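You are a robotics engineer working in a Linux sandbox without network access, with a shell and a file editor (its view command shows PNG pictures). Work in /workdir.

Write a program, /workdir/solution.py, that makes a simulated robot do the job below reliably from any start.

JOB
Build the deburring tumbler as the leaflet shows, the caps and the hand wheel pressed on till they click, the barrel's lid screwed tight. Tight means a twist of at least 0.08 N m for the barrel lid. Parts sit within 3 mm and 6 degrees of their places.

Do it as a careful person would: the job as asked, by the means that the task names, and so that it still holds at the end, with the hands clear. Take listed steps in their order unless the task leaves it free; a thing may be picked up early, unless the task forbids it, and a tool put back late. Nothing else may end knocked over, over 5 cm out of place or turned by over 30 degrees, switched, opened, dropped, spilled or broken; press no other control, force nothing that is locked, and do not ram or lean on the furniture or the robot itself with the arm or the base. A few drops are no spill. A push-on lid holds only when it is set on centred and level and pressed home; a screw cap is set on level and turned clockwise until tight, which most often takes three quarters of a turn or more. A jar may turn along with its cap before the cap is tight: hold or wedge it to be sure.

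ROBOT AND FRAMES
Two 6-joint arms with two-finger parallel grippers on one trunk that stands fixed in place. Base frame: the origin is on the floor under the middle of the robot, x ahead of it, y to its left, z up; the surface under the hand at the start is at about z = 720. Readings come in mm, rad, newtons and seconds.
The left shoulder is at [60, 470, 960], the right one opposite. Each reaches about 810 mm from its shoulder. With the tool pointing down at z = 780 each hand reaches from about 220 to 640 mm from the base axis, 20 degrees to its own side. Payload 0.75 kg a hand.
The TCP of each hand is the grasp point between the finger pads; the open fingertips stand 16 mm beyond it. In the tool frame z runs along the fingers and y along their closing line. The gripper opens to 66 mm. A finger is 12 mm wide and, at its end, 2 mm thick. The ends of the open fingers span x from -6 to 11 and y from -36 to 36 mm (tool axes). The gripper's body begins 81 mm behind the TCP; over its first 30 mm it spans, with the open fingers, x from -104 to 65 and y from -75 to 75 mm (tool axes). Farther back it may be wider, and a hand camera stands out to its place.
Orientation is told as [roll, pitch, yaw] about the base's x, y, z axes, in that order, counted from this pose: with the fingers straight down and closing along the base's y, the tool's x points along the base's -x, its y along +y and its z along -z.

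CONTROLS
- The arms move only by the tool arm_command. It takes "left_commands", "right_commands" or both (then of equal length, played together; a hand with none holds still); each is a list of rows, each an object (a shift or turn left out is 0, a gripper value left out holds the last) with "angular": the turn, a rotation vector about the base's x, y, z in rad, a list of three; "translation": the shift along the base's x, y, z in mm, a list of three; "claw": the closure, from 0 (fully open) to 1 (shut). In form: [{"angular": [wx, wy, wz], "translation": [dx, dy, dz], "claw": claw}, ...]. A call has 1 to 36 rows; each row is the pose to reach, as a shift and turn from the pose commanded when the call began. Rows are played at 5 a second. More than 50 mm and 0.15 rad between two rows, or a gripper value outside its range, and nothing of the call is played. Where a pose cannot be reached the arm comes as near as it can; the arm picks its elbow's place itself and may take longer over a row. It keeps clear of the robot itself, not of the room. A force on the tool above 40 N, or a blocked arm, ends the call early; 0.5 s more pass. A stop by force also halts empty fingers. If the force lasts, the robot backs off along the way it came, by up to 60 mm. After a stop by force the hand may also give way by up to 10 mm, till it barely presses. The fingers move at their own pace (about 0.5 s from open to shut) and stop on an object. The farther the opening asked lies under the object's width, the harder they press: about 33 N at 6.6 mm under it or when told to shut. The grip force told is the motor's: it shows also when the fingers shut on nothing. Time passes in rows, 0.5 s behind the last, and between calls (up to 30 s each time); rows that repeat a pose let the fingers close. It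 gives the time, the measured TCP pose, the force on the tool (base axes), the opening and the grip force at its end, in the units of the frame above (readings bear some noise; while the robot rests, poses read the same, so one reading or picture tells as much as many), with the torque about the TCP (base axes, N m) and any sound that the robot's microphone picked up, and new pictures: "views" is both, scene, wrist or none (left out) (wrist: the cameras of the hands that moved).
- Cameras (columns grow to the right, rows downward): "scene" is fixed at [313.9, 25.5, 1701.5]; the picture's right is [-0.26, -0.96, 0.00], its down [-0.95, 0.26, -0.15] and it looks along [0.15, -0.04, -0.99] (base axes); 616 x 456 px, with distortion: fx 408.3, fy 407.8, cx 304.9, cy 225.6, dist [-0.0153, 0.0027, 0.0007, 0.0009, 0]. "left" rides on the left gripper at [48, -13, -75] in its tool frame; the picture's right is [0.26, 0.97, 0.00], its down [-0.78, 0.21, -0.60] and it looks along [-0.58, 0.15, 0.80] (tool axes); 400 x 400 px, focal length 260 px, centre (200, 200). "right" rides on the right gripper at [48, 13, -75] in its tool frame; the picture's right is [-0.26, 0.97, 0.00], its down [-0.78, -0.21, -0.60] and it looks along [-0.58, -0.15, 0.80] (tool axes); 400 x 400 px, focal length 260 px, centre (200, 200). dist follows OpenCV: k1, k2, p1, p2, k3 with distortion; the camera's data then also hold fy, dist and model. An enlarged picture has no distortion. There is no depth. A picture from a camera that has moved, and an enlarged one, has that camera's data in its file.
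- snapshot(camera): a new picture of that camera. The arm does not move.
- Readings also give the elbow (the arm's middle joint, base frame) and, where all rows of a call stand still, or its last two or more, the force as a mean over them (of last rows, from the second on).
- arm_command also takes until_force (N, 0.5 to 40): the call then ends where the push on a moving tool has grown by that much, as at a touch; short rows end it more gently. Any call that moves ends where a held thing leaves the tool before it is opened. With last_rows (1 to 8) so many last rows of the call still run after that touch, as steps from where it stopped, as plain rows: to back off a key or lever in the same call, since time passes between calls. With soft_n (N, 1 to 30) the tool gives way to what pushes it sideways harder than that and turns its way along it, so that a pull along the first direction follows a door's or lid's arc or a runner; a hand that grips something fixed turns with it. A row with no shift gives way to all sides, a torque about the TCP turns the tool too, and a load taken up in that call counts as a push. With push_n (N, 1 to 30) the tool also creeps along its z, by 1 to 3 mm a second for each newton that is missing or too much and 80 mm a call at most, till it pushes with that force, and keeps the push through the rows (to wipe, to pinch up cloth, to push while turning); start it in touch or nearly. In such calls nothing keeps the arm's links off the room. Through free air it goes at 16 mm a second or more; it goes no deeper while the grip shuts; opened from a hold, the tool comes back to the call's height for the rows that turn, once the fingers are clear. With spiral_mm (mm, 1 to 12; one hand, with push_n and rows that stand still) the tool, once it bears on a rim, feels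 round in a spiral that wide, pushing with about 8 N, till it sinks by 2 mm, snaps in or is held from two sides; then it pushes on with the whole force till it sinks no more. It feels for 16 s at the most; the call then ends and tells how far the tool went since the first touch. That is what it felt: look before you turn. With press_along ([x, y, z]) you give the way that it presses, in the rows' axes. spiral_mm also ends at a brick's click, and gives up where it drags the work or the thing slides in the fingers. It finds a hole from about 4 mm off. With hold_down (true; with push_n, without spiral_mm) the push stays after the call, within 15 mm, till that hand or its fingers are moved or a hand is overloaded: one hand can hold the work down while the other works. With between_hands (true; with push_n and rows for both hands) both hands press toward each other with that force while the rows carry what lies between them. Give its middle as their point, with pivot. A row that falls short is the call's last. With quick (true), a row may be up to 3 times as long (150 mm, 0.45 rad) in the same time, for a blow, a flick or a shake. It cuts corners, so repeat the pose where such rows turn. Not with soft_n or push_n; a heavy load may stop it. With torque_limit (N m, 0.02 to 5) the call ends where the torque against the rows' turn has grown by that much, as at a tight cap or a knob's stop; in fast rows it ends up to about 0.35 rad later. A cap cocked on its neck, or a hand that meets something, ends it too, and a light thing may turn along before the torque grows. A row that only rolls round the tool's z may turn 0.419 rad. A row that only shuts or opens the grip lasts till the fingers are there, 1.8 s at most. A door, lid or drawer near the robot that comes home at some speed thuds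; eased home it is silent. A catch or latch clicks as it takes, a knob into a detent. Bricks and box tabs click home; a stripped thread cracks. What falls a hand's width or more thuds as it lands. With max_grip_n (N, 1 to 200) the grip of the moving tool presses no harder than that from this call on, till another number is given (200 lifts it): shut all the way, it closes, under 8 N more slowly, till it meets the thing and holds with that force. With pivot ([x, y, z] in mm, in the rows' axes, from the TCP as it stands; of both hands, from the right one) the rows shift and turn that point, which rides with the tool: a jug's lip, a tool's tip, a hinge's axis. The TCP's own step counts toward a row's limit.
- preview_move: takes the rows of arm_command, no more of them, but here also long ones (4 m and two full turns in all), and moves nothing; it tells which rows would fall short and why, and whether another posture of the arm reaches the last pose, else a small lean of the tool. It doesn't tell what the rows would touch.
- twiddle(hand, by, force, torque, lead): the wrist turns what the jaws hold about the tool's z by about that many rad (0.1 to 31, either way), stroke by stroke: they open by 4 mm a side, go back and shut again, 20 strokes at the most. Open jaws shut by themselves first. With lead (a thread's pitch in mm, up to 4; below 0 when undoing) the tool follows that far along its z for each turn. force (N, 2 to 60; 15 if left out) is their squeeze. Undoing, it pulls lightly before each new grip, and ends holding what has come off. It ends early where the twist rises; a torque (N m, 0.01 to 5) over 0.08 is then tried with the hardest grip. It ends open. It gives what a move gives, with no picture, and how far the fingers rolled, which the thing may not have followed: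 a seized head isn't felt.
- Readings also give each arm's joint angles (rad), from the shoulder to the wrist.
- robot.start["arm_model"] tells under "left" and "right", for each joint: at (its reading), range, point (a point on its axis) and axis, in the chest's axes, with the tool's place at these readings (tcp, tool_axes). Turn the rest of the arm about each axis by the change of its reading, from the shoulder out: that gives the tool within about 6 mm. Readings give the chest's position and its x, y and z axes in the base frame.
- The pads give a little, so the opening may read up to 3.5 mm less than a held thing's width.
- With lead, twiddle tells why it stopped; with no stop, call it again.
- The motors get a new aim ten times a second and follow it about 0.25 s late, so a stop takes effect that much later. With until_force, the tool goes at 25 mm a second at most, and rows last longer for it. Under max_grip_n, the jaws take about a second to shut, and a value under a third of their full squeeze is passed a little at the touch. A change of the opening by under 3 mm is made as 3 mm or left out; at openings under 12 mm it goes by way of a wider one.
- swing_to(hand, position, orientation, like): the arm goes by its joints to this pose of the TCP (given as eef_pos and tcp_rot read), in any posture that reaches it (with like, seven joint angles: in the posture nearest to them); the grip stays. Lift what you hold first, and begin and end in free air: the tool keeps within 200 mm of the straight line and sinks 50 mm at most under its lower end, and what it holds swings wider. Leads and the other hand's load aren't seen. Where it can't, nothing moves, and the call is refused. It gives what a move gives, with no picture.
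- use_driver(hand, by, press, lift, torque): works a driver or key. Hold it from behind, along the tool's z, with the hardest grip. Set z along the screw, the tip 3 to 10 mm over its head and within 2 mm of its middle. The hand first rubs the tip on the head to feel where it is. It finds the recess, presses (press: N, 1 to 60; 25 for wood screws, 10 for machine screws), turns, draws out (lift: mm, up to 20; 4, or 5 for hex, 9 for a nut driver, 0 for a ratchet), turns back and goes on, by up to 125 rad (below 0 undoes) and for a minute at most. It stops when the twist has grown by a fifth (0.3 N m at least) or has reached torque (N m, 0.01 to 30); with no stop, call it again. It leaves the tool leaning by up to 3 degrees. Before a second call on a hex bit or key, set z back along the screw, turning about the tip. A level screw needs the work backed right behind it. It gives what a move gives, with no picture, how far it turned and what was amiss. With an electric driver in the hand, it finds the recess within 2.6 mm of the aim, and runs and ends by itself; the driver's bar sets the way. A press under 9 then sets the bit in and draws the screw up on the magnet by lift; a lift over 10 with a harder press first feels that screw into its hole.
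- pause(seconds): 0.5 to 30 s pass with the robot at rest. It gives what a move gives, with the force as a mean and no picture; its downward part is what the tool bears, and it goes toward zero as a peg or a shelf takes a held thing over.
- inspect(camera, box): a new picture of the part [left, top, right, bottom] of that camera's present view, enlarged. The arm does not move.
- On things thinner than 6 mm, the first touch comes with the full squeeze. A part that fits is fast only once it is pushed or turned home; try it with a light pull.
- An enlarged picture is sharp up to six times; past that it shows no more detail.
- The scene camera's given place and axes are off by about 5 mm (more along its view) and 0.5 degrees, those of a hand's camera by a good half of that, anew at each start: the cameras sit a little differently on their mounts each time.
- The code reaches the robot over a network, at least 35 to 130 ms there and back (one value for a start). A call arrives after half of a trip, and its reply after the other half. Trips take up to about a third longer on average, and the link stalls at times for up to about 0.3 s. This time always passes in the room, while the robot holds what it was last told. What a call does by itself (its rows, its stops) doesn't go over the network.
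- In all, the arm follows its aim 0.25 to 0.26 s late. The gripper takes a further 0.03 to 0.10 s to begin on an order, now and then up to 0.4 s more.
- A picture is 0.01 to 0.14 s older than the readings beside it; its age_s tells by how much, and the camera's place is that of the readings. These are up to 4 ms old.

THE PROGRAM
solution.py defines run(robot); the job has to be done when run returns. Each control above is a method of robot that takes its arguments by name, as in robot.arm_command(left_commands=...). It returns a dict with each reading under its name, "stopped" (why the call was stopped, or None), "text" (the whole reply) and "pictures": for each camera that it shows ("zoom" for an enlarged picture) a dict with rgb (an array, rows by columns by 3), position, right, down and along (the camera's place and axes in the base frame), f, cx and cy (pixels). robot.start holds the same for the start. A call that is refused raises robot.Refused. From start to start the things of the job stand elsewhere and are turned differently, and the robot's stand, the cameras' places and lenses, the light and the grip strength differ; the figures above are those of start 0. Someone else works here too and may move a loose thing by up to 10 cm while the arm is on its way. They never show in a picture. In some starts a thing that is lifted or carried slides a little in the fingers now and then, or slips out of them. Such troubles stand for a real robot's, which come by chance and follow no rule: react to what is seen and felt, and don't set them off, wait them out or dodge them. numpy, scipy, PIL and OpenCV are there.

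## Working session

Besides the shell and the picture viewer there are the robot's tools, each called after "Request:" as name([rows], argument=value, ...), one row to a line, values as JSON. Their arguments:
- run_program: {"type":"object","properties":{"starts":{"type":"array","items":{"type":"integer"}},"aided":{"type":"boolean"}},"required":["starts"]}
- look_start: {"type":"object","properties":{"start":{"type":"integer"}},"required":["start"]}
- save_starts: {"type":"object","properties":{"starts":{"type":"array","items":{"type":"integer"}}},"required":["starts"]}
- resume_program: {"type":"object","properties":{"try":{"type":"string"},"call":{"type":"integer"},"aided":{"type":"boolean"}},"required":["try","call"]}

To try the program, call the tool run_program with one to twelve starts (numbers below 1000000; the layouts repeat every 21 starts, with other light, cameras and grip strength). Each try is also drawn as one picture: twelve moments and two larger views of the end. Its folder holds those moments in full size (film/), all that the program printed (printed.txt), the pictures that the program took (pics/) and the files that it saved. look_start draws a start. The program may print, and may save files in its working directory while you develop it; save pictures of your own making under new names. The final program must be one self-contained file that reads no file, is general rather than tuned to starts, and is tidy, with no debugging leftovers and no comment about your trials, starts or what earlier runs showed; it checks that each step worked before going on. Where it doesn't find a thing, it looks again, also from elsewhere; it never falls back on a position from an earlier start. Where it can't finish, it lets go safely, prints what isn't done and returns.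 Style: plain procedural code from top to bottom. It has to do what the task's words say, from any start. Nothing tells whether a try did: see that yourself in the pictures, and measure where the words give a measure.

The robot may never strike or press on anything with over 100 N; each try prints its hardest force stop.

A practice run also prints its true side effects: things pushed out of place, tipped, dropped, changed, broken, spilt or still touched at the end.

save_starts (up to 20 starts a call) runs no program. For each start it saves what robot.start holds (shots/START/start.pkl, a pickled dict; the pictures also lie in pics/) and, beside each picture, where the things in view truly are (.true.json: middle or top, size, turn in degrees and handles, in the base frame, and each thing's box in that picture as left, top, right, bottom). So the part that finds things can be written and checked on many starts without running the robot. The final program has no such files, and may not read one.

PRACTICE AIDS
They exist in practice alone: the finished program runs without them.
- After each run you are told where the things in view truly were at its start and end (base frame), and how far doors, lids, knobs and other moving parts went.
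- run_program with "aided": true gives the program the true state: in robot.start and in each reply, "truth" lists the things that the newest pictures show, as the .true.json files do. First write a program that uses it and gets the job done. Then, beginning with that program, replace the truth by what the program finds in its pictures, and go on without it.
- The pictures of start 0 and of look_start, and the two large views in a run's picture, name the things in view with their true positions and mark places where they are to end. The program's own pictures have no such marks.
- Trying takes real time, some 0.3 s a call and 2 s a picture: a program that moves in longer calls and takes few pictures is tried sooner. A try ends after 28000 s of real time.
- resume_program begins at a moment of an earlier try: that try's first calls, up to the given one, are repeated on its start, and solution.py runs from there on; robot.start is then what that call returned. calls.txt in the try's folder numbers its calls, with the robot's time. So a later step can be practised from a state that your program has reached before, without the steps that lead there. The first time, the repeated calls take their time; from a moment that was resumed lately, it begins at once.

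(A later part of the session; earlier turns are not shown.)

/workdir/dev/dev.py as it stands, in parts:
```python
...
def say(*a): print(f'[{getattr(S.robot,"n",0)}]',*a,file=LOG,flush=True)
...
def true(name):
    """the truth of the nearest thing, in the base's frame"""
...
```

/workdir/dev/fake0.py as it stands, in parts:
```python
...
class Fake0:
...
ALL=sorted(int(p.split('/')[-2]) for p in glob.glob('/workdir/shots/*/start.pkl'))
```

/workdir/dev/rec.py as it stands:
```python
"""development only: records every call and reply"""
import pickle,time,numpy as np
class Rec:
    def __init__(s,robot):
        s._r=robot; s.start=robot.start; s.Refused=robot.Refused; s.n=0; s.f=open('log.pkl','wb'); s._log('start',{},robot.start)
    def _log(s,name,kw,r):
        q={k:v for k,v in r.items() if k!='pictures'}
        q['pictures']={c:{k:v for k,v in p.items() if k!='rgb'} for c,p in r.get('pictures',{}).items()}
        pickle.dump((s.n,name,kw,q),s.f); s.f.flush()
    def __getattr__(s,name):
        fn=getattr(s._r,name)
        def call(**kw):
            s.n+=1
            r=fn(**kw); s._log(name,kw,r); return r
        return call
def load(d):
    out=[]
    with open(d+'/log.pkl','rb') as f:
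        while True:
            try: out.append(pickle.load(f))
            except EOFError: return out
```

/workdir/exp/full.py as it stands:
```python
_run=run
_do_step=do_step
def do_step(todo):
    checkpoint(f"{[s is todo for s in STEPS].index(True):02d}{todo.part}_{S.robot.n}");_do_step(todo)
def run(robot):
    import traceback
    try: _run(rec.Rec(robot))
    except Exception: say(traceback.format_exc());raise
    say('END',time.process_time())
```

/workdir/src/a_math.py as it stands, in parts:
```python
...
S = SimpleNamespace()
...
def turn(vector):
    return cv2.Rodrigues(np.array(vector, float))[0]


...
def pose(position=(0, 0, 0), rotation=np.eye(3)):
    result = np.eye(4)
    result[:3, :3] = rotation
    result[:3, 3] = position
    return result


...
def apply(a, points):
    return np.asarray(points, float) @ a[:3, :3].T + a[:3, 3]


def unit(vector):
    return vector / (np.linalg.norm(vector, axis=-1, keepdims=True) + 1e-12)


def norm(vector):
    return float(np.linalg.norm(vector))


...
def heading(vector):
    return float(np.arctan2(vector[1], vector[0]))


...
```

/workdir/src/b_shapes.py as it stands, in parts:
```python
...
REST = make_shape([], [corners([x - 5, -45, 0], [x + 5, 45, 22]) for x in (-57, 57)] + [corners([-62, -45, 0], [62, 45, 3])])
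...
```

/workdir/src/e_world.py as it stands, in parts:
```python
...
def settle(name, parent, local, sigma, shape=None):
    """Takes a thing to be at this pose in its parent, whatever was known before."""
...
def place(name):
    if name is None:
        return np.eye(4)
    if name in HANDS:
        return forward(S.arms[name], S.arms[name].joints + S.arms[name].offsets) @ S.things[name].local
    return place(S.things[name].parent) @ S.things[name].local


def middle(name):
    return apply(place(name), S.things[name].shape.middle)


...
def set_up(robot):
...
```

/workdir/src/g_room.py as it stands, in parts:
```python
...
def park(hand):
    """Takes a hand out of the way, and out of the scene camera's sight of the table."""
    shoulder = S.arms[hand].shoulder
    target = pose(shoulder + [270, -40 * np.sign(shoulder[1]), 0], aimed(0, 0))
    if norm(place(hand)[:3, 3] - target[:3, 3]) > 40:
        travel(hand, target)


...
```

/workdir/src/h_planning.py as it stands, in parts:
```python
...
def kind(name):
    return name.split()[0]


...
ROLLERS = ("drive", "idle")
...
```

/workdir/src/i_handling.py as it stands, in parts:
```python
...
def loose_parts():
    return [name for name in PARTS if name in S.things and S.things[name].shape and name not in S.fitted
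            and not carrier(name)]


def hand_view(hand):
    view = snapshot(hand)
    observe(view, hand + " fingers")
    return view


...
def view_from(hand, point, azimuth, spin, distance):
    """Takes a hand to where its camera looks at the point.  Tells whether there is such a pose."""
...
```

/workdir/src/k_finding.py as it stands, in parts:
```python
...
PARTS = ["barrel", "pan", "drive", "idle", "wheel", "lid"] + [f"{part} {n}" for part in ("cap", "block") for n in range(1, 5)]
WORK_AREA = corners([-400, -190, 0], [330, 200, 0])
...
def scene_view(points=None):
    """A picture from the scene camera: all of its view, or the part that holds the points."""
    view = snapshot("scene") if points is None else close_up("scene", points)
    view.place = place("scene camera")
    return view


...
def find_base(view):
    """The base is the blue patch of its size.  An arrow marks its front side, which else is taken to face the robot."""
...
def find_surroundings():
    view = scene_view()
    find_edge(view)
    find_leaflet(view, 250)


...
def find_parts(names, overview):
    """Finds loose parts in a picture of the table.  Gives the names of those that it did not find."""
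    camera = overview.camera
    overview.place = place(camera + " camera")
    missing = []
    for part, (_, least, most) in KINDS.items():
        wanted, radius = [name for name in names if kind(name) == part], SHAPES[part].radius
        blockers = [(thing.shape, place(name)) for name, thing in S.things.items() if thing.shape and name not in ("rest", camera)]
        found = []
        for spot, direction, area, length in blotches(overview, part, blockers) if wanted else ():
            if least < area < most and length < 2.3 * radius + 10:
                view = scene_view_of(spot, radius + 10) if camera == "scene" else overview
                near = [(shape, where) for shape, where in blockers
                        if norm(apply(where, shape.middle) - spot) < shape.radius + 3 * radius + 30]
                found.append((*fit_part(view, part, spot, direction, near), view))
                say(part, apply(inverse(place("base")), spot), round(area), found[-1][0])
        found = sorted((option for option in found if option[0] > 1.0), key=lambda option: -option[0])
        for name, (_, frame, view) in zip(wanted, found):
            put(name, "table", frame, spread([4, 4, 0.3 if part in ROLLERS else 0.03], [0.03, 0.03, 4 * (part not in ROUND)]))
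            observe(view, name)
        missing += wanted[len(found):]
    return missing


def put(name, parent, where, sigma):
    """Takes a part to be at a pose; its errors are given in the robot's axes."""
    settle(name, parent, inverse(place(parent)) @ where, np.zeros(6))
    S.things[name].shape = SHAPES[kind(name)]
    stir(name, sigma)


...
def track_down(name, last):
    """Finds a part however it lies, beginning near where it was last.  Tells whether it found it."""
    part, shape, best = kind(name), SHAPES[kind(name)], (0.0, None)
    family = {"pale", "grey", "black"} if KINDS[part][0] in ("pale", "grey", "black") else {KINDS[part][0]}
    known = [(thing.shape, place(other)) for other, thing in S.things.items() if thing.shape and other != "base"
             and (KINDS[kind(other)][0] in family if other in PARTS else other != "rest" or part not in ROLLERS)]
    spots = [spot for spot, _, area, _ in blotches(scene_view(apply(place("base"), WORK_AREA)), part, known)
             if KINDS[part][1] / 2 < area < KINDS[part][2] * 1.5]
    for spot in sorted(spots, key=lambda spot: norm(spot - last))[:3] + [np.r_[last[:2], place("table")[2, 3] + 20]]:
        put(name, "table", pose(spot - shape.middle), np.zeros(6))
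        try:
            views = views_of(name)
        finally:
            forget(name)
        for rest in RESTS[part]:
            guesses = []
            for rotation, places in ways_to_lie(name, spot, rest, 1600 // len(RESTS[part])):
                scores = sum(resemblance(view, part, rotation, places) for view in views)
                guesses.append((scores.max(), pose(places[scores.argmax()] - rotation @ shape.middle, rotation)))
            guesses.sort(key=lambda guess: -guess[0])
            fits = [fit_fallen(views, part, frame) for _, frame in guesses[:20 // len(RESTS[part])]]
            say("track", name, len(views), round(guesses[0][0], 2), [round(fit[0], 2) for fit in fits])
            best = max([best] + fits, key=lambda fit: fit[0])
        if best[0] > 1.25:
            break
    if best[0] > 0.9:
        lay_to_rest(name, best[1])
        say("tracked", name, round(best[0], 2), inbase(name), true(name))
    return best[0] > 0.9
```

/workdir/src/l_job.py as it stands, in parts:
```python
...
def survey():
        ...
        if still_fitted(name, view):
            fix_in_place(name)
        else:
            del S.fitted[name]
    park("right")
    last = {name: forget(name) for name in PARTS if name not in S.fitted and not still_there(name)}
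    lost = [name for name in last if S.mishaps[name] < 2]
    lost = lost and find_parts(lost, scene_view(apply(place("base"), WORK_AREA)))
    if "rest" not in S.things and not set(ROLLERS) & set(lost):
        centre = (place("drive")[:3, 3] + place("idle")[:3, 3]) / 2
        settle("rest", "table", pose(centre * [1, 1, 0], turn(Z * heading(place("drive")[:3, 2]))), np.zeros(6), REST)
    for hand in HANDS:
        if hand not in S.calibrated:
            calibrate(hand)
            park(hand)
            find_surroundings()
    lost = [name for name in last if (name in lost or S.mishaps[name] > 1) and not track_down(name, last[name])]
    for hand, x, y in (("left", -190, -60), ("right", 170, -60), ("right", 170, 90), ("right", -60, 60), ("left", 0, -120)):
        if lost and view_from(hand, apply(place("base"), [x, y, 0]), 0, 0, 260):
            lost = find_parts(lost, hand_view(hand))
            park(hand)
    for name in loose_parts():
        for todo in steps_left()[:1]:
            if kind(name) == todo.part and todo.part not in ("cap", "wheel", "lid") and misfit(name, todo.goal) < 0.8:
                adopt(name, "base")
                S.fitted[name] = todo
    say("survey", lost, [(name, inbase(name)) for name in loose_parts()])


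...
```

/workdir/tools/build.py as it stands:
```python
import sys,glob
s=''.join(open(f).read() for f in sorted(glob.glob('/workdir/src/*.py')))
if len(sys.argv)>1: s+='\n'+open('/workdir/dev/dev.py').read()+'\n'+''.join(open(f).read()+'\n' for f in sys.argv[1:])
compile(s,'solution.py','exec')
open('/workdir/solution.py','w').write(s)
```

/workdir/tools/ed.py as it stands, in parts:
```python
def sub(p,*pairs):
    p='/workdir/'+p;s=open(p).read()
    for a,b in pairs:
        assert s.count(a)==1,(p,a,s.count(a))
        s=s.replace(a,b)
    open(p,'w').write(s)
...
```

```bash
cd /workdir && cat dev/dev.py | head -80; cat dev/fake0.py; cat tools/sinks.py; cat tools/sum.sh; ls runs | tail -20
```

```text
"""development harness: loads the sources, records calls"""
import glob,sys,pickle,json,time,os
sys.path[:0]=['/workdir/dev','/workdir/tools']
from PIL import Image
import rec
np.set_printoptions(linewidth=200,suppress=True,precision=2)
BT=pose([491,-110,720],turn([0,0,-135*DEG]))
LOG=open('dev.txt','w') if '/runs/' in os.getcwd() else sys.stdout
def say(*a): print(f'[{getattr(S.robot,"n",0)}]',*a,file=LOG,flush=True)
def fmt(d): return str(np.r_[d[:3],d[3:]/DEG].round(2))
def overlay(view,items,blockers=(),k=2,gam=.8,col=(255,0,255),crop=None):
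    im=cv2.resize((255*(np.clip(view.image,0,255)/255)**gam).astype(np.uint8),None,fx=k,fy=k,interpolation=cv2.INTER_CUBIC)
    A=[]
    for it in items:
        if isinstance(it,str): sh,pl,bl=S.things[it].shape,place(it),in_the_way(view,it)
        else: (sh,pl),bl=it,list(blockers)
        P=visible_edges(view,sh,pl,bl)[0]
        for u in project(view,P):
            cv2.circle(im,tuple(np.round(((u+.5)*k-.5)*16).astype(int)),8,col,-1,cv2.LINE_AA,4);A.append(u*k)
    if crop and A:
        A=np.array(A);lo=np.maximum(A.min(0)-crop,0).astype(int);hi=(A.max(0)+crop).astype(int);im=im[lo[1]:hi[1],lo[0]:hi[0]]
    return im
def shot(view,names,tag='',k=2):
    view.place=place(view.camera+' camera')
    Image.fromarray(overlay(view,names,k=k)).save(f'o{S.robot.n:04d}{tag}.jpg',quality=88)
def from_truth(truth):
    """puts the parts where the truth says"""
    kinds={'chip pan':'pan','bearing block':'block','drive roller':'drive','idle roller':'idle','tumbler barrel':'barrel','bearing cap':'cap','hand wheel':'wheel','barrel lid':'lid','tumbler base':'base'}
    n={}
    for t in truth:
        k=kinds.get(t['name'])
        if not k: continue
        n[k]=n.get(k,0)+1;name=f'{k} {n[k]}' if k in('block','cap') else k
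        c=np.array(t['centre']);R=turn(Z*t['yaw']*DEG)
        if k in('drive','idle'):
            a=turn(Z*(t['yaw']+90)*DEG)@X
            if a@BT[:3,0]<0:a=-a
            T=pose(c-a*(11 if k=='drive' else 0)-TABLE*Z,np.c_[Z,np.cross(a,Z),a]);sg=spread([.3,.6,.6],[.6,.1,.1])
        else: T=pose([c[0],c[1],0],R);sg=spread([.5,.5,.03],[.03,.03,.5])
        settle(name,'table',T,sg,SHAPES[k])
    for t in truth:
        if t['name']=='leaflet' and t['size'][0]>400:
            R=turn(Z*t['yaw']*DEG);settle('leaflet','table',pose(np.r_[t['centre'][:2],0]-R@Y*96.5,R),spread(1,.1),LEAFLET)
    if 'leaflet' not in S.things: settle('leaflet','table',pose(apply(BT,[10,200,0])-TABLE*Z,BT[:3,:3]),spread(1,.1),LEAFLET)
    settle('edge','table',pose(apply(BT,[0,-200,0])-TABLE*Z,BT[:3,:3]),np.zeros(6))
    a,b=S.things['drive'].local,S.things['idle'].local;c=(a[:3,3]+b[:3,3])/2
    settle('rest','table',pose([c[0],c[1],0],turn(Z*heading(a[:3,2]))),spread(1,.1),REST)
def checkpoint(tag):
    d={k:v for k,v in S.__dict__.items() if k!='robot'};d['fitted']={n:[s is t for s in STEPS].index(True) for n,t in S.fitted.items()}
    for v in S.lenses.values(): v.maps={}
    pickle.dump((S.robot.n,d),open(f'cp_{tag}.pkl','wb'));say('checkpoint',tag)
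def restore(robot,path):
    n,d=pickle.load(open(path,'rb'));S.sounds=[];S.__dict__.update(d);S.robot=robot;robot.n=n;S.fitted={n:STEPS[i] for n,i in S.fitted.items()}
    for name,t in S.things.items():
        k=name.split()[0]
        if k in SHAPES and t.shape: t.shape=SHAPES[k]
        if name.endswith('fingers'): t.shape=finger_shape(S.arms[k].width)
    if 'trunk' in S.things: S.things['trunk'].shape=None
    S.trunk=TRUNK,inverse(pose([0,0,960])),apply(pose([0,0,960]),TRUNK.middle)
    if 'edge' not in S.things: settle('edge','table',pose(apply(BT,[0,-200,0])-TABLE*Z,BT[:3,:3]),np.zeros(6))
_observe=observe
def observe(view,name,*a,**k):
    c=view.camera+' camera';A=place(name);rel=inverse(place(c))@A;sd=np.sqrt(np.diag(doubt(name,c)))
    sh=_observe(view,name,*a,**k)
    if 'fingers' not in name or (sh or 0)<.7: say('  obs',view.camera,int(view.focal),name,sh and round(sh,2),fmt(difference(place(name),place(c)@rel)),'sd',fmt(sd))
    view.seen=getattr(view,'seen',[])+[name]
    if '/runs/' in os.getcwd():
        if not hasattr(view,'n'): view.n=S.robot.n
        view.place=place(c);Image.fromarray(overlay(view,view.seen,k=2 if view.camera!='scene' else 2)).save(f'o{view.n:04d}.jpg',quality=85)
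    return sh
def st(hand,T=None):
    r=S.readings
    return f"{hand} "+(fmt(difference(place(hand),T)) if T is not None else '')+f" F{r[hand+'_contact_force']} w{r[hand+'_grip_width']} g{r[hand+'_grip_force']} t{r['clock']}"
def extra(r): return [l for l in r['text'].split('\n') if not l.startswith(('left_','right_','clock','chest','truth','right joints','left joints','stops so far')) and l.strip()]
def inbase(name): return fmt(difference(inverse(place('base'))@place(name),np.eye(4)))

_command=command
def command(aims,claw=None,**o):
    r=_command(aims,claw,**o)
    e=extra(r)
exec(open('/workdir/solution.py').read())
cv2.setNumThreads(1);observe=_observe
def say(*a): pass
class Fake0:
    def __init__(s,n):
        s.start=pickle.load(open(f'/workdir/shots/{n}/start.pkl','rb'));s.n=0
        s.truth=json.load(open(f'/workdir/shots/{n}/pics/000_scene.true.json'))
        f=s.f=s.start['pictures']['scene'];K=np.array([[f['f'],0,f['cx']],[0,f.get('fy',f['f']),f['cy']],[0,0,1]]);s.K=np.array([[f['f'],0,f['cx']],[0,f['f'],f['cy']],[0,0,1]])
        s.M=cv2.undistort(f['rgb'],K,np.array(f['dist'],float),None,s.K) if f.get('dist') is not None else f['rgb']
    def snapshot(s,camera): return s.start
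    def inspect(s,camera,box):
        f=s.f;H,W=f['rgb'].shape[:2];z=min(W/(box[2]-box[0]),H/(box[3]-box[1]))
        F=f['f']*z;c=(np.array([f['cx'],f['cy']])-box[:2]+.5)*z-.5;K=np.array([[F,0,c[0]],[0,F,c[1]],[0,0,1]])
        return dict(pictures={'zoom':dict(rgb=cv2.warpPerspective(s.M,K@np.linalg.inv(s.K),(W,H),flags=cv2.INTER_CUBIC),f=F,cx=c[0],cy=c[1],position=f['position'],right=f['right'],down=f['down'],along=f['along'])})
ALL=sorted(int(p.split('/')[-2]) for p in glob.glob('/workdir/shots/*/start.pkl'))
import sys,re,glob,numpy as np
np.set_printoptions(suppress=True,precision=1,linewidth=200)
for d in sorted(glob.glob(f'/workdir/runs/{sys.argv[1]}_*')):
    cur=None;rows=[]
    for l in open(d+'/dev.txt'):
        if '==== take' in l: cur=l.split()[3]
        if cur!=sys.argv[2]: continue
        if '] hover' in l: rows.append([l.split()[0]])
        elif '] guide' in l and rows: rows[-1].append(np.array(re.search(r'-> \[([^]]*)\]',l).group(1).split(),float))
        elif 'FIT FAILED' in l: rows[-1].append('F')
    for r in rows:
        g=[x for x in r[1:] if not isinstance(x,str)]
        print(d[-2:],r[0],' '.join('%.1f,%.1f,%.1f'%tuple(x) for x in g[:int(sys.argv[3])]),'end %.1f,%.1f,%.1f'%tuple(g[-1]),len(g),r[-1] if isinstance(r[-1],str) else '')
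#!/bin/bash
# short summary of each try of a run
for d in /workdir/runs/${1}_*; do echo "== $d $(tail -n 1 $d/calls.txt | cut -c1-20)"; grep -v " obs \|  fits" $d/dev.txt | grep "TROUBLE\|FAILED\| !! \|done \|Trace\|Error\|final\|END" | grep -v "heard: snap'\]$" | sed 's/np.float64//g; s/base \[491.0, -110.0, 730.0\] -135.0//; s/TRUE [a-z ]*//' | grep -v "done \(pan\|block\|cap\|drive\|idle\).*tilt 9\?[01] $" | cut -c1-${W:-170} | head -${2:-14}; done
039_start35
039_start36
039_start37
039_start38
039_start39
039_start40
040_start42
040_start43
040_start44
040_start45
044_start137
044_start42
044_start43
044_start44
045_start44
046_start44
047_start46
047_start47
047_start48
047_start49
```

```bash
cd /workdir && cat src/a_math.py src/b_shapes.py | head -240; cat tools/ed.py
```

```text
"""Builds the deburring tumbler in the order of its leaflet.

Lengths are in mm and angles in rad.  A pose is a 4 x 4 matrix in the robot's base frame.
"""
from collections import Counter
from functools import lru_cache
from types import SimpleNamespace

import cv2
import numpy as np
from scipy.optimize import least_squares
from scipy.spatial import ConvexHull
from scipy.spatial.transform import Rotation

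S = SimpleNamespace()
HANDS = ("left", "right")
X, Y, Z = np.eye(3)
DEG = np.pi / 180


class Trouble(Exception):
    """A step did not work out."""


# ---------------------------------------------------------------- poses

def turn(vector):
    return cv2.Rodrigues(np.array(vector, float))[0]


def turn_vector(matrix):
    return Rotation.from_matrix(matrix).as_rotvec()


def pose(position=(0, 0, 0), rotation=np.eye(3)):
    result = np.eye(4)
    result[:3, :3] = rotation
    result[:3, 3] = position
    return result


def inverse(a):
    return pose(-a[:3, :3].T @ a[:3, 3], a[:3, :3].T)


def apply(a, points):
    return np.asarray(points, float) @ a[:3, :3].T + a[:3, 3]


def unit(vector):
    return vector / (np.linalg.norm(vector, axis=-1, keepdims=True) + 1e-12)


def norm(vector):
    return float(np.linalg.norm(vector))


def wrap(angle, period=2 * np.pi):
    return (angle + period / 2) % period - period / 2


def angle_between(a, b):
    return float(np.arccos(np.clip(unit(a) @ unit(b), -1, 1)))


def turn_onto(a, b):
    """The smallest rotation that takes direction a to direction b."""
    return turn(unit(np.cross(a, b)) * angle_between(a, b))


def heading(vector):
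    return float(np.arctan2(vector[1], vector[0]))


def nudged(a, step):
    """Pose a, shifted and turned about its own origin; the step is in base axes."""
    return pose(a[:3, 3] + step[:3], turn(step[3:]) @ a[:3, :3])


def difference(a, b):
    """The step that takes pose b to pose a."""
    return np.r_[a[:3, 3] - b[:3, 3], turn_vector(a[:3, :3] @ b[:3, :3].T)]


def shifted(a, shift):
    return pose(a[:3, 3] + shift, a[:3, :3])

# ---------------------------------------------------------------- shapes
# A shape has points on its edges (position, tangent, the normals of both faces, weight), round
# walls about its z axis, and convex solids that hide what lies behind them.

STEP = 1.5


def line(a, b, first, second, weight=1.0, trim=0.8):
    a, b = np.array(a, float), np.array(b, float)
    length = norm(b - a)
    along = np.linspace(trim, length - trim, max(2, int((length - 2 * trim) / STEP) + 1))
    rest = np.r_[unit(b - a), first, second, weight]
    return np.c_[a + along[:, None] * unit(b - a), np.tile(rest, (len(along), 1))]


def rectangle(centre, half_x, half_y, face, outward=1, weight=1.0, trim=0.8):
    corners = np.array(centre) + np.array([[-1, -1, 0], [1, -1, 0], [1, 1, 0], [-1, 1, 0]]) * [half_x, half_y, 0]
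    return np.vstack([line(corners[i], corners[(i + 1) % 4], face, outward * side, weight, trim)
                      for i, side in enumerate((-Y, X, Y, -X))])


def uprights(half_x, half_y, low, high, weight=1.0):
    return np.vstack([line([a * half_x, b * half_y, low], [a * half_x, b * half_y, high], a * X, b * Y, weight)
                      for a in (-1, 1) for b in (-1, 1)])


def circle(radius, height, first, second, weight=1.0):
    """The faces' normals are given as (outward, upward)."""
    angles = np.linspace(0, 2 * np.pi, int(2 * np.pi * radius / STEP), endpoint=False)
    out = np.c_[np.cos(angles), np.sin(angles), 0 * angles]
    return np.c_[out * radius + height * Z, np.cross(Z, out), unit(out * first[0] + Z * first[1]),
                 unit(out * second[0] + Z * second[1]), weight + 0 * angles]


def corners(low, high):
    return np.array([[x, y, z] for x in (low[0], high[0]) for y in (low[1], high[1]) for z in (low[2], high[2])], float)


def drum(radius, low, high):
    angles = np.arange(16) * np.pi / 8
    return np.array([[radius * np.cos(a), radius * np.sin(a), z] for a in angles for z in (low, high)])


def tray(outer, inner, floor, top):
    """The floor and the four walls of an open box, from its half sizes."""
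    (x, y), (u, v) = outer, inner
    return [corners([-x, -y, 0], [x, y, floor])] + [corners([a, b, 0], [c, d, top]) for a, b, c, d in (
        (-x, -y, -u, y), (u, -y, x, y), (-x, -y, x, -v), (-x, v, x, y))]


def make_shape(edges, bodies, tubes=(), tint=None, crease=0.7, rough=0.13):
    solids = [np.unique(np.round(ConvexHull(body).equations, 6), axis=0) for body in bodies]
    points = np.vstack(bodies)
    middle = (points.min(0) + points.max(0)) / 2
    return SimpleNamespace(edges=np.vstack(edges) if edges else np.zeros((0, 13)), solids=solids, bodies=bodies,
                           tubes=tubes, tint=tint, crease=crease, rough=rough, middle=middle,
                           radius=np.linalg.norm(points - middle, axis=1).max())


def disc(radius, low, high, weight=1.0):
    """Both rims of a round body."""
    return np.vstack([circle(radius, low, (1, 0), (0, -1), weight), circle(radius, high, (1, 0), (0, 1), weight)])


def block_shape(slot=4.6, floor=33.5):
    edges = [uprights(7.95, 11.95, 0, 46), rectangle([0, 0, 0], 7.95, 11.95, -Z)]
    for side in (-1, 1):
        edges.append(rectangle([0, side * (11.95 + slot) / 2, 45.95], 7.95, (11.95 - slot) / 2, Z))
        edges += [line([end * 7.95, side * slot, floor + slot], [end * 7.95, side * slot, 46], end * X, -side * Y, 0.6)
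                  for end in (-1, 1)]
    return make_shape(edges, [corners([-8, -12, 0], [8, 12, floor]), corners([-8, -12, 0], [8, -slot, 46]),
                              corners([-8, slot, 0], [8, 12, 46])], tint="pale", crease=0.5)


def cap_shape(length=10.85, width=14.85, leg=12.25, lip=6.4):
    edges = [rectangle([0, 0, 11.9], length, width, Z), uprights(length, width, 0, 11.9, 0.7)]
    for side in (-1, 1):
        edges += [line([-length, side * width, 0], [length, side * width, 0], side * Y, -Z),
                  line([side * length, -leg, lip], [side * length, leg, lip], side * X, -Z, 0.6)]
        edges += [line([end * length, side * leg, 0], [end * length, side * leg, lip], end * X, -side * Y, 0.6)
                  for end in (-1, 1)]
    return make_shape(edges, [corners([-11, -15, lip], [11, 15, 12]), corners([-11, -15, 0], [11, -leg, 12]),
                              corners([-11, leg, 0], [11, 15, 12])], tint="orange")


def roller_shape(end):
    """The axis is z, from the short end to the end given."""
    parts = [(9, -46, 46), (12.5, -49, -46), (12.5, 46, 49), (5, -63.3, 63.3), (4, -81, end)]
    edges = [disc(12.5, -49, -46), disc(12.5, 46, 49), disc(5, -63.3, 63.3), disc(4, -81, end, 2.5)]
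    tubes = [(9, -46, 46, 0.5), (5, -63.3, -49, 0.4), (5, 49, 63.3, 0.4), (4, -81, -63.3, 0.4), (4, 63.3, end, 0.4)]
    return make_shape(edges, [drum(*part) for part in parts], tubes)


def barrel_shape(wall=82.0, shoulder=85.0, flat=25.0, neck=13.0, top=96.6):
    edges = [circle(28, 0.5, (1, 0), (0, -1)), circle(28, wall, (1, 0), (0.7, 0.7)),
             circle(flat, shoulder, (0.7, 0.7), (0, 1), 0.6), circle(neck, top, (1, 0), (0, 1))]
    return make_shape(edges, [np.vstack([drum(28, 0, wall), drum(flat, 0, shoulder)]), drum(neck, shoulder, top)],
                      [(28, 1, wall, 1.0), (neck, shoulder, top, 1.0)], "yellow", 0.5)


def wheel_shape(rim=19.4, hub=8.0, under=6.0):
    return make_shape([disc(rim, under, 17.9), circle(hub, 0, (1, 0), (0, -1))], [drum(20, under, 18), drum(hub, 0, under)],
                      [(rim, under, 18, 1.0), (hub, 0, under, 1.0)], "black", 0.3, 0.4)


def lid_shape(rim=16.45, top=13.9):
    return make_shape([disc(rim, 0, top)], [drum(16.5, 0, 14)], [(rim, 0, top, 1.0)], "black", 0.4)


def pan_shape(length=51.3, width=28.4, top=19.4):
    edges = [rectangle([0, 0, top], length, width, Z, trim=4), rectangle([0, 0, 0.5], length, width, -Z, weight=0.3, trim=4)]
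    return make_shape(edges, tray((length, width), (length - 3, width - 3), 1.5, top), crease=0.1)


@lru_cache(maxsize=None)
def finger_shape(width):
    """Both fingers in the tool's frame."""
    edges, bodies = [], []
    for side in (-1, 1):
        spots = np.array([[-1.3, 0, 16], [9.17, 0.31, 16], [-24.3, 6.22, -50], [17.81, 21.99, -30], [9.17, 0, 16],
                          [-1.3, 0.5, 16], [-12, 22, -30], [32, 6, -46], [20, 26, -50], [-14, 26, -50]])
        spots[:, 1] = side * (spots[:, 1] + width / 2 + 0.14)
        bodies.append(spots)
        edges += [line(spots[0], spots[4], -side * Y, Z), line(spots[0], spots[2], -side * Y, -X),
                  line(spots[1], spots[3], X, side * Y)]
    return make_shape(edges, bodies)


HAND = make_shape([], [corners([-22, -60, -73], [24, 60, -50]), corners([-24, -76, -97], [26, 76, -73]),
                       corners([-106, -26, -137], [-24, 26, -95]), corners([47, -22, -93], [66, 22, -71]),
                       corners([-32, -30, -220], [28, 30, -97])])
SOCKETS = [(-72.0, 21.0), (-72.0, -21.0), (72.0, 21.0), (72.0, -21.0)]
BASE = make_shape(
    [rectangle([0, 0, 20], 87.9, 55.9, Z), rectangle([0, 0, 0], 88, 56, -Z, weight=0.3), uprights(87.9, 55.9, 0, 20),
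     rectangle([0, 0, 20], 52.7, 29.7, Z, -1, trim=4)]
    + [rectangle([x, y, 20], 8.55, 12.55, Z, -1, trim=1.5) for x, y in SOCKETS],
    tray((88, 56), (52.7, 29.7), 10, 20), tint="blue")
REST = make_shape([], [corners([x - 5, -45, 0], [x + 5, 45, 22]) for x in (-57, 57)] + [corners([-62, -45, 0], [62, 45, 3])])
TRUNK = make_shape([], [corners([-150, -560, -400], [177, 560, -130])])
LEAFLET = make_shape([], [np.array([[x, y, z] for x in (-210, 210) for y, z in ((0, 0), (150, 265), (193, 0))], float)])
SHAPES = {"base": BASE, "pan": pan_shape(), "block": block_shape(), "drive": roller_shape(103),
          "idle": roller_shape(81), "cap": cap_shape(), "wheel": wheel_shape(), "barrel": barrel_shape(),
          "lid": lid_shape()}
def sub(p,*pairs):
    p='/workdir/'+p;s=open(p).read()
    for a,b in pairs:
        assert s.count(a)==1,(p,a,s.count(a))
        s=s.replace(a,b)
    open(p,'w').write(s)
def cut(p,a,b,new):
    p='/workdir/'+p;s=open(p).read();i=s.index(a);j=s.index(b,i) if b else len(s);open(p,'w').write(s[:i]+new+s[j:])
```

```bash
cd /workdir && python3 tools/sinks.py 047 block 4 | cut -c1-150 | head -60
```

```text
46 [122] 2.3,2.4,12.3 3.4,0.1,10.0 -0.4,0.1,10.9 0.1,0.8,4.0 end -0.7,0.5,-0.9 6 
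46 [139] 4.3,2.6,11.4 2.1,-0.1,11.2 0.1,0.2,8.9 0.2,0.7,3.6 end -0.5,0.6,-0.6 6 
46 [155] 2.2,3.3,12.7 4.4,-0.0,10.3 -2.0,-2.9,11.8 -2.7,-2.7,10.6 end -3.6,-2.2,9.3 5 F
46 [173] 3.4,2.6,11.2 3.8,0.3,10.0 -0.0,0.1,10.2 0.3,0.7,3.6 end 0.1,0.3,-0.5 6 
46 [221] 3.0,-3.1,12.8 0.8,0.9,9.8 -0.6,0.9,10.0 -0.2,0.7,3.2 end -0.6,0.5,-0.8 6 
46 [237] -0.4,-2.4,14.3 2.5,1.8,11.4 -2.5,3.2,11.6 -3.4,3.5,10.3 end -3.9,3.3,8.9 5 F
46 [251] 2.4,-3.1,12.5 2.5,1.6,11.3 -1.0,1.2,11.2 -1.5,1.1,9.5 end 0.1,0.3,-0.9 6 
46 [302] -2.8,2.7,10.8 -3.1,-0.2,10.6 0.5,0.1,10.3 1.7,-0.8,4.3 end 0.8,-1.2,-0.7 6 
46 [316] -2.1,2.4,11.3 -3.7,-0.2,11.2 0.2,0.0,10.1 1.3,-0.4,5.5 end 1.0,-1.1,-0.6 6 
46 [331] -2.8,3.5,10.9 -2.9,3.1,10.9 0.2,0.0,9.9 1.4,-0.2,5.9 end 1.0,-0.7,-0.6 6 
46 [381] -2.6,-2.8,12.8 -2.9,0.4,10.4 0.0,0.7,11.3 0.9,-0.2,4.5 end 0.7,-0.3,-0.7 6 
46 [395] -1.4,-2.9,10.5 -4.3,0.7,11.0 0.1,0.5,10.7 1.2,-0.4,4.8 end 0.6,-0.1,-0.8 6 
46 [413] -3.2,-3.0,13.1 -3.2,0.6,10.0 -0.6,0.7,10.1 1.4,0.0,6.3 end 1.2,0.2,-0.8 6 
48 [122] 4.4,3.0,10.5 3.2,-1.1,11.0 0.4,-0.9,9.4 0.4,-0.6,3.1 end -0.0,-0.8,-1.4 6 
48 [138] 2.6,2.4,11.7 2.4,-1.1,11.2 0.5,-1.2,9.8 0.9,-0.6,2.5 end -0.1,-1.0,-1.2 6 
48 [152] 3.9,3.4,12.6 4.2,-1.4,10.0 0.6,-1.1,9.8 1.1,-0.8,2.7 end 0.1,-0.8,-1.2 6 
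48 [204] 2.7,-3.3,13.2 3.2,-1.0,10.1 -0.1,-0.9,9.2 0.0,-1.0,3.8 end -0.5,-0.7,-0.7 6 
48 [223] 3.0,-2.8,12.9 1.6,-0.6,10.4 -0.4,-0.6,9.2 -0.2,-1.0,3.5 end -0.4,-0.9,-0.8 6 
48 [236] 3.3,-3.2,12.4 1.7,-0.5,10.5 -0.1,-0.8,9.1 -0.1,-0.7,2.6 end -0.5,-0.8,-0.8 6 
48 [270] -2.6,3.6,11.2 -2.8,3.1,11.1 -0.1,0.3,10.2 1.4,-0.2,5.5 end 1.1,-0.2,-0.3 6 
48 [285] -3.9,3.1,12.8 -3.8,-0.4,11.3 0.1,-0.3,10.9 0.7,-0.1,4.6 end 0.5,-0.6,-0.1 6 
48 [301] -3.1,4.4,12.6 -3.9,-0.3,11.3 0.3,-0.3,11.1 1.4,-0.3,5.4 end 0.8,-0.8,-0.3 6 
48 [353] -1.9,-3.7,10.2 -3.9,0.1,10.5 -0.2,-0.1,9.6 1.9,-0.3,5.4 end 1.9,-0.4,-0.5 6 
48 [367] -3.5,-3.2,13.2 -3.3,-0.4,10.6 -0.2,-0.2,9.9 1.6,-0.5,5.9 end 0.8,-0.4,-0.8 6 
48 [381] -2.8,-4.3,13.1 -2.8,0.0,10.6 -0.1,-0.1,9.6 0.9,-0.1,6.1 end 0.6,-0.5,-1.1 6 
49 [121] 3.0,3.6,12.3 3.5,-0.7,11.0 0.2,-0.3,10.0 0.2,-0.0,4.4 end 0.5,-0.8,0.1 6 
49 [137] 3.6,3.3,12.9 2.9,0.1,10.7 0.2,-0.4,10.4 0.6,-0.2,3.7 end -0.0,-0.7,0.0 6 
49 [151] 0.1,2.6,14.7 1.8,-0.9,11.0 0.4,-0.9,9.4 0.5,-0.5,3.8 end 0.0,-0.8,0.1 6 
49 [202] 3.5,-3.4,13.7 1.9,0.4,11.3 -0.1,0.2,10.2 0.5,-0.2,3.5 end 0.3,-0.1,-0.4 6 
49 [217] 3.4,-3.3,12.3 2.8,0.2,10.1 -0.0,0.2,9.7 0.5,-0.1,3.9 end -0.1,-0.1,-0.4 6 
49 [231] 3.3,-2.9,12.5 3.5,0.2,10.8 -0.0,0.2,9.8 0.5,0.0,3.7 end -0.6,-0.1,-0.6 6 
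49 [284] -3.1,2.9,13.0 -3.2,-0.9,10.7 1.3,-1.5,11.2 1.2,-0.7,9.2 end 2.0,-0.3,-2.1 6 
49 [299] -3.3,3.1,14.4 -3.1,-0.6,10.6 0.9,-1.2,11.1 1.0,-1.0,9.2 end 2.1,-0.6,-2.1 6 
49 [317] -3.0,2.9,13.1 -3.8,-1.6,12.4 0.1,-3.1,11.4 1.5,-2.7,9.4 end -0.3,-2.3,7.8 5 F
49 [334] -2.9,3.1,12.9 -4.0,-2.8,11.9 0.9,-2.8,11.2 1.6,-2.9,9.5 end 0.0,-2.5,7.6 5 F
49 [350] -2.7,2.7,13.7 -3.0,-1.2,10.9 0.9,-1.9,11.1 1.3,-1.4,9.7 end 0.5,-1.4,7.8 5 F
49 [426] -2.3,3.2,13.0 -3.0,-0.4,11.1 0.4,-0.7,12.3 2.0,0.1,6.4 end 0.2,-0.2,-0.4 6 
49 [440] -3.5,2.4,13.9 -3.0,-0.1,10.4 0.1,-0.3,11.4 2.0,0.4,5.9 end 1.5,0.1,-0.2 6 
49 [455] -3.3,3.5,13.5 -3.0,-0.2,10.7 -0.0,-0.8,11.8 2.3,0.1,5.4 end 1.2,-0.6,-0.1 6 
49 [483] -1.8,-4.4,11.6 -2.5,0.3,10.6 0.5,0.3,11.0 2.0,0.0,5.9 end 1.4,-0.3,-0.2 6 
49 [498] -2.5,-3.5,14.2 -3.4,0.3,11.7 0.2,0.1,10.6 1.7,-0.2,5.6 end 1.4,-0.1,-0.4 6 
49 [514] -2.7,-3.5,12.6 -2.3,0.2,10.1 0.0,0.3,10.4 2.4,-0.2,4.7 end 1.9,0.3,-0.6 6 
```

```bash
cd /workdir && awk '/^\[27[0-9]\]|^\[28[0-9]\]|^\[29[0-9]\]|^\[3[01][0-9]\]/' runs/047_start49/dev.txt | cut -c1-170 | head -70; ls runs/047_start49/o02[6-9]* runs/047_start49/o03[0-2]*
```

```text
[276]   obs right 259 block 4 0.87 [ 0.18  0.46 -0.41 -0.04 -0.08  0.06] sd [0.65 0.6  0.62 0.25 0.25 0.78]
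[279]   obs right 259 block 4 0.9 [ 0.34  0.33 -0.14  0.2  -0.16  0.02] sd [0.55 0.55 0.54 0.6  0.6  0.42]
[279] hold block 4 True [-2.02 -0.   -0.09 -0.03 -0.42 -0.01]
[281]   obs right 259 block 4 0.95 [ 0.16  0.11 -0.08 -0.04  0.11  0.01] sd [0.41 0.29 0.3  0.42 0.5  0.43]
[281] hold block 4 True [-2.12 -0.02  0.09 -0.08 -0.31  0.  ]
[283]   obs right 259 base 0.98 [ 0.15 -0.97  0.52 -0.25 -0.03 -0.11] sd [0.92 0.93 0.73 0.26 0.26 0.31]
[283]   obs right 259 block 4 0.88 [-0.11 -0.11 -0.12 -0.3   0.32 -0.  ] sd [0.38 0.28 0.28 0.42 0.48 0.43]
[283] hold block 4 True [-1.93 -0.    0.1  -0.12  0.13 -0.03]
[284] hover [-3.07  2.52 16.19]
[285] guide [-3.   3.  12.7] (0, 0, 0) -> [-3.15  2.93 13.  ] [2.68 1.01 3.1 ]
[287] poise [-3.15  2.47 11.59]
[288] guide [-3.  -2.5 10.7] (0, 0, 0) -> [-3.19 -0.9  10.66] [-6.29 -0.26  3.4 ]
[289] guide [ 1.8 -2.5 10. ] (0, 0, 0) -> [ 1.32 -1.52 11.21] [-13.64  -0.45  -6.1 ]
[290] guide [ 1.7 -1.2  7.5] [0, 0, -3] -> [ 1.21 -0.72  9.22] [ 8.42 -1.28  8.  ]
[291] guide [ 1.  -0.5  3. ] [0, 0, -3] -> [ 3.23 -0.3  -1.48] [ 3.04 -0.05  5.5 ]
[292] guide [0, 0, -1] [0, 0, -5] -> [ 2.   -0.33 -2.07] [12.16 -0.47 10.7 ]
[296]   obs right 259 block 4 0.91 [ 1.26  1.32  0.7   1.94 -2.    0.47] sd [2.   2.04 1.06 3.45 3.62 0.84]
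[296] hold block 4 True [-3.82 -0.02  0.65 -0.19 -2.7  -0.09]
[298]   obs right 259 base 0.96 [ 0.08 -0.56  0.04 -0.16 -0.01  0.04] sd [0.93 0.9  0.79 0.27 0.26 0.31]
[298]   obs right 259 block 4 0.84 [-0.09 -0.09 -0.2  -0.26  0.28  0.06] sd [0.42 0.3  0.31 0.43 0.5  0.46]
[298] hold block 4 True [-3.6   0.01  0.73 -0.25 -2.33 -0.17]
[299] hover [-2.52  2.92 16.11]
[300] guide [-3.   3.  12.7] (0, 0, 0) -> [-3.3   3.11 14.37] [-1.69 -0.72  3.  ]
[301] poise [-3.42  3.03 11.84]
[302] guide [-3.  -2.5 10.7] (0, 0, 0) -> [-3.14 -0.61 10.61] [0.06 1.06 2.4 ]
[303] guide [ 1.8 -2.5 10. ] (0, 0, 0) -> [ 0.93 -1.23 11.1 ] [-13.37   0.82  -6.4 ]
[304] guide [ 1.7 -1.2  7.5] [0, 0, -3] -> [ 1.04 -1.    9.25] [ 8.21 -1.63  6.8 ]
[305] guide [ 1.  -0.5  3. ] [0, 0, -3] -> [ 2.54 -0.7  -0.78] [ 8.5  -1.92  2.8 ]
[306] guide [0, 0, -1] [0, 0, -5] -> [ 2.15 -0.61 -2.11] [ 5.38 -1.51 11.2 ]
[310]   obs right 259 block 4 0.89 [ 1.66  1.76  0.93  2.88 -2.94  0.61] sd [2.   2.03 1.1  3.44 3.62 0.87]
[310] hold block 4 True [-6.12  0.01  1.35 -0.3  -6.5  -0.17]
[312]   obs right 259 base 0.9 [-0.51 -0.57  0.   -0.14  0.08  0.  ] sd [0.92 0.89 0.79 0.26 0.26 0.31]
[312]   obs right 259 block 4 0.85 [-0.14 -0.1  -0.14 -0.15  0.21  0.06] sd [0.43 0.3  0.34 0.43 0.49 0.48]
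[312] hold block 4 True [-5.91  0.05  1.38 -0.38 -6.25 -0.23]
[317] hover [-1.72  2.88 14.77]
[318] guide [-3.   3.  12.7] (0, 0, 0) -> [-2.96  2.94 13.12] [11.87  0.65  3.2 ]
runs/047_start49/o0264.jpg
runs/047_start49/o0265.jpg
runs/047_start49/o0268.jpg
runs/047_start49/o0269.jpg
runs/047_start49/o0276.jpg
runs/047_start49/o0279.jpg
runs/047_start49/o0281.jpg
runs/047_start49/o0283.jpg
runs/047_start49/o0296.jpg
runs/047_start49/o0298.jpg
runs/047_start49/o0310.jpg
runs/047_start49/o0312.jpg
```

```bash
cd /workdir && ls tools exp | head -100; grep -n "def set_up" -A40 src/*.py | cut -d- -f3- | head -60
```

```text
exp:
common.py
d1.py
e1.py
e10.py
e11.py
e12.py
e13.py
e2.py
e3.py
e4.py
e5.py
e6.py
e7.py
e8.py
e9.py
full.py
rep.py
res.py

tools:
basefit.py
build.py
calib0.py
calib1.py
cams.py
caps.py
colstat.py
det.py
dims.py
ed.py
feas.py
feas2.py
fing.py
fing2.py
hand.py
lay.py
log.sh
mont.py
ov.py
rect.py
rect2.py
res.sh
sinks.py
slack2.py
slack3.py
slides.py
stiff.py
sum.sh
sys2.py
sys3.py
sys4.py
sys5.py
sys6.py
sys7.py
sysid.py
t1.py
t2.py
t3.py
t4.py
tr.py
src/e_world.py:139:def set_up(robot):
    start = robot.start
    S.robot, S.readings, S.things, S.arms, S.covariance = robot, {}, {}, {}, np.zeros((0, 0))
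    S.fitted, S.carried, S.calibrated, S.doubted, S.mishaps, S.sounds, S.busy = {}, {}, set(), [], Counter(), "", "right"
    S.balance = {camera: np.ones(3, np.float32) for camera in HANDS + ("scene",)}
    S.lenses = {camera: make_view(picture, camera) for camera, picture in start["pictures"].items()}
    chest = pose(start["chest position"], Rotation.from_matrix(np.array(start["chest axes"]).T).as_matrix())
    for hand in HANDS:
        arm = S.arms[hand] = make_arm(start["arm_model"][hand], chest)
        arm.slot, arm.width = new_slot(np.array([1.2, 1.5, 1.5, 2.8, 2.8, 2.8]) * DEG), None
        settle(hand, None, np.eye(4), FLEX, HAND)
        settle(hand + " fingers", hand, np.eye(4), np.zeros(6))
    take_readings(start)
    for hand in HANDS:
        settle(hand + " camera", hand, inverse(S.arms[hand].told) @ S.lenses[hand].place, spread(3.0, 0.3))
    S.trunk = TRUNK, inverse(chest), apply(chest, TRUNK.middle)
    settle("scene camera", None, S.lenses["scene"].place, spread([5, 5, 10], 0.5))
    settle("table", None, pose([0, 0, TABLE]), spread([0, 0, 2], 0))
    settle("edge", "table", pose([0, -2000, 0]), np.zeros(6))


TABLE = 720.0


# ---------------------------------------------------------------- looking

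def snapshot(camera):
    return make_view(take_readings(S.robot.snapshot(camera=camera))["pictures"][camera], camera)


def close_up(camera, points, border=8.0):
    """An enlarged picture that holds the points, with a border in mm."""
    lens = S.lenses[camera]
    lens.place = place(camera + " camera")
    pixels = project(lens, points)
    size = np.array(lens.image.shape[1::-1], float)
    extent = np.ptp(pixels, axis=0) + 2 * border * lens.focal / norm(np.mean(points, 0) - lens.place[:3, 3])
    box = size * np.clip((extent / size).max(), 1 / 6, 1)
    low = np.clip((pixels.min(0) + pixels.max(0) - box) / 2, 0, size - box)
    reply = S.robot.inspect(camera=camera, box=[int(value) for value in np.r_[low, low + box]])
    return make_view(reply["pictures"]["zoom"], camera)
```

```bash
cd /workdir && cat > /tmp/e.py <<'EOF'
exec(open('/workdir/tools/ed.py').read())
sub('src/k_finding.py',
("""            if least < area < most and length < 2.3 * radius + 10:
""","""            stretch = 1 / unit(overview.place[:3, 3] - spot)[2] ** 2
            if least < area < most * stretch and length < (2.3 * radius + 10) * stretch:
"""),
("""def put(name, parent, where, sigma):""",'''def search_table(names):
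    """Looks for loose parts with the hands' cameras.  Gives the names of those that it did not find."""
    for hand, x, y in (("left", -190, -60), ("right", 170, -60), ("right", 170, 90), ("right", -60, 60), ("left", 0, -120)):
        if names and view_from(hand, apply(place("base"), [x, y, 0]), 0, 0, 260):
            names = find_parts(names, hand_view(hand))
            park(hand)
    return names


def put(name, parent, where, sigma):'''),
("""    if best[0] > 0.9:
""","""    if best[0] > 1.0:
"""),("return best[0] > 0.9","return best[0] > 1.0"))
sub('src/l_job.py',
("""    lost = [name for name in last if (name in lost or S.mishaps[name] > 1) and not track_down(name, last[name])]
    for hand, x, y in (("left", -190, -60), ("right", 170, -60), ("right", 170, 90), ("right", -60, 60), ("left", 0, -120)):
        if lost and view_from(hand, apply(place("base"), [x, y, 0]), 0, 0, 260):
            lost = find_parts(lost, hand_view(hand))
            park(hand)
""","""    for name in search_table(lost):
        track_down(name, last[name])
    search_table([name for name in last if S.mishaps[name] > 1 and not track_down(name, last[name])])
"""),
("""    if "rest" not in S.things and not set(ROLLERS) & set(lost):
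        centre = (place("drive")[:3, 3] + place("idle")[:3, 3]) / 2
        settle("rest", "table", pose(centre * [1, 1, 0], turn(Z * heading(place("drive")[:3, 2]))), np.zeros(6), REST)
""",""),
("""    say("survey", lost, [""","""    say("survey", ["""))
EOF
grep -n '"rest"\|REST\b' src/*.py | cut -c1-200
```

```text
src/b_shapes.py:138:REST = make_shape([], [corners([x - 5, -45, 0], [x + 5, 45, 22]) for x in (-57, 57)] + [corners([-62, -45, 0], [62, 45, 3])])
src/k_finding.py:198:        blockers = [(thing.shape, place(name)) for name, thing in S.things.items() if thing.shape and name not in ("rest", camera)]
src/k_finding.py:324:             and (KINDS[kind(other)][0] in family if other in PARTS else other != "rest" or part not in ROLLERS)]
src/l_job.py:170:    if "rest" not in S.things and not set(ROLLERS) & set(lost):
src/l_job.py:172:        settle("rest", "table", pose(centre * [1, 1, 0], turn(Z * heading(place("drive")[:3, 2]))), np.zeros(6), REST)
```

```bash
cd /workdir && cat >> /tmp/e.py <<'EOF'
sub('src/k_finding.py',
("""        missing += wanted[len(found):]
""","""        missing += wanted[len(found):]
    if "rest" not in S.things and set(ROLLERS) <= set(loose_parts()):
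        centre = (place("drive")[:3, 3] + place("idle")[:3, 3]) / 2
        settle("rest", "table", pose(centre * [1, 1, 0], turn(Z * heading(place("drive")[:3, 2]))), np.zeros(6), REST)
"""))
EOF
python3 /tmp/e.py && python3 tools/build.py exp/full.py && cat > tools/findall.py <<'EOF'
import sys
exec(open('/workdir/dev/fake0.py').read())
kinds={'chip pan':'pan','bearing block':'block','drive roller':'drive','idle roller':'idle','tumbler barrel':'barrel','bearing cap':'cap','hand wheel':'wheel','barrel lid':'lid'}
for n in [int(a) for a in sys.argv[1:]] or ALL:
    r=Fake0(n);set_up(r)
    try:
        if not find_base(scene_view()): print(n,'no base');continue
        find_surroundings()
        lost=find_parts(PARTS,scene_view(apply(place('base'),WORK_AREA)))
    except Exception as e: print(n,'ERR',repr(e));continue
    tb=[t for t in r.truth if t['name']=='tumbler base'][0];sh=np.array(tb['centre'][:2])-place('base')[:2,3]
    bad=[]
    for name in loose_parts():
        d=min([norm(np.array(t['centre'][:2])-sh-middle(name)[:2]) for t in r.truth if kinds.get(t['name'])==kind(name)],default=999)
        if d>9: bad.append((name,round(d)))
    print(n,'lost',lost,'BAD' if bad else '',bad or '',flush=True)
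EOF
time python3 tools/findall.py 43 47 58 79 46 48
```

```text
Traceback (most recent call last):
  File "/workdir/tools/findall.py", line 11, in <module>
    tb=[t for t in r.truth if t['name']=='tumbler base'][0];sh=np.array(tb['centre'][:2])-place('base')[:2,3]
                              ~^^^^^^^^
TypeError: string indices must be integers, not 'str'

real	0m9.644s
user	0m18.409s
sys	0m0.252s
```

```bash
cd /workdir && python3 -c "
import json;d=json.load(open('shots/43/pics/000_scene.true.json'));print(d.keys());print(str(d)[:700])"
```

```text
dict_keys(['time_s', 'things'])
{'time_s': 0.0, 'things': [{'name': 'chip pan', 'centre': [417.0, -24.0, 730.0], 'size': [103.0, 57.0, 20.0], 'yaw': -139.0, 'tilt': 0, 'foot_top_z': [720.0, 740.0], 'box': [277, 254, 341, 314]}, {'name': 'bearing block', 'centre': [493.0, 60.0, 743.0], 'size': [16.0, 24.0, 46.0], 'yaw': -160.0, 'tilt': 0, 'foot_top_z': [720.0, 766.0], 'box': [267, 310, 288, 347]}, {'name': 'bearing block', 'centre': [559.0, 113.0, 743.0], 'size': [16.0, 24.0, 46.0], 'yaw': -155.0, 'tilt': 0, 'foot_top_z': [720.0, 766.0], 'box': [229, 351, 252, 390]}, {'name': 'bearing block', 'centre': [637.0, 132.0, 743.0], 'size': [16.0, 24.0, 46.0], 'yaw': -101.0, 'tilt': 0, 'foot_top_z': [720.0, 766.0], 'box': [170, 381
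```

```bash
cd /workdir && sed -i "s/in r.truth if/in r.truth['things'] if/g" tools/findall.py && time python3 tools/findall.py 43 47 58 79 46 48
```

```text
43 lost []  
47 lost ['pan', 'drive', 'cap 4', 'block 4']  Traceback (most recent call last):
  File "/workdir/tools/findall.py", line 11, in <module>
    tb=[t for t in r.truth['things'] if t['name']=='tumbler base'][0];sh=np.array(tb['centre'][:2])-place('base')[:2,3]
       ~~~~~~~~~~~~~~~~~~~~~~~~~~~~~~~~~~~~~~~~~~~~~~~~~~~~~~~~~~~^^^
IndexError: list index out of range

real	0m32.987s
user	1m4.614s
sys	0m0.323s
```

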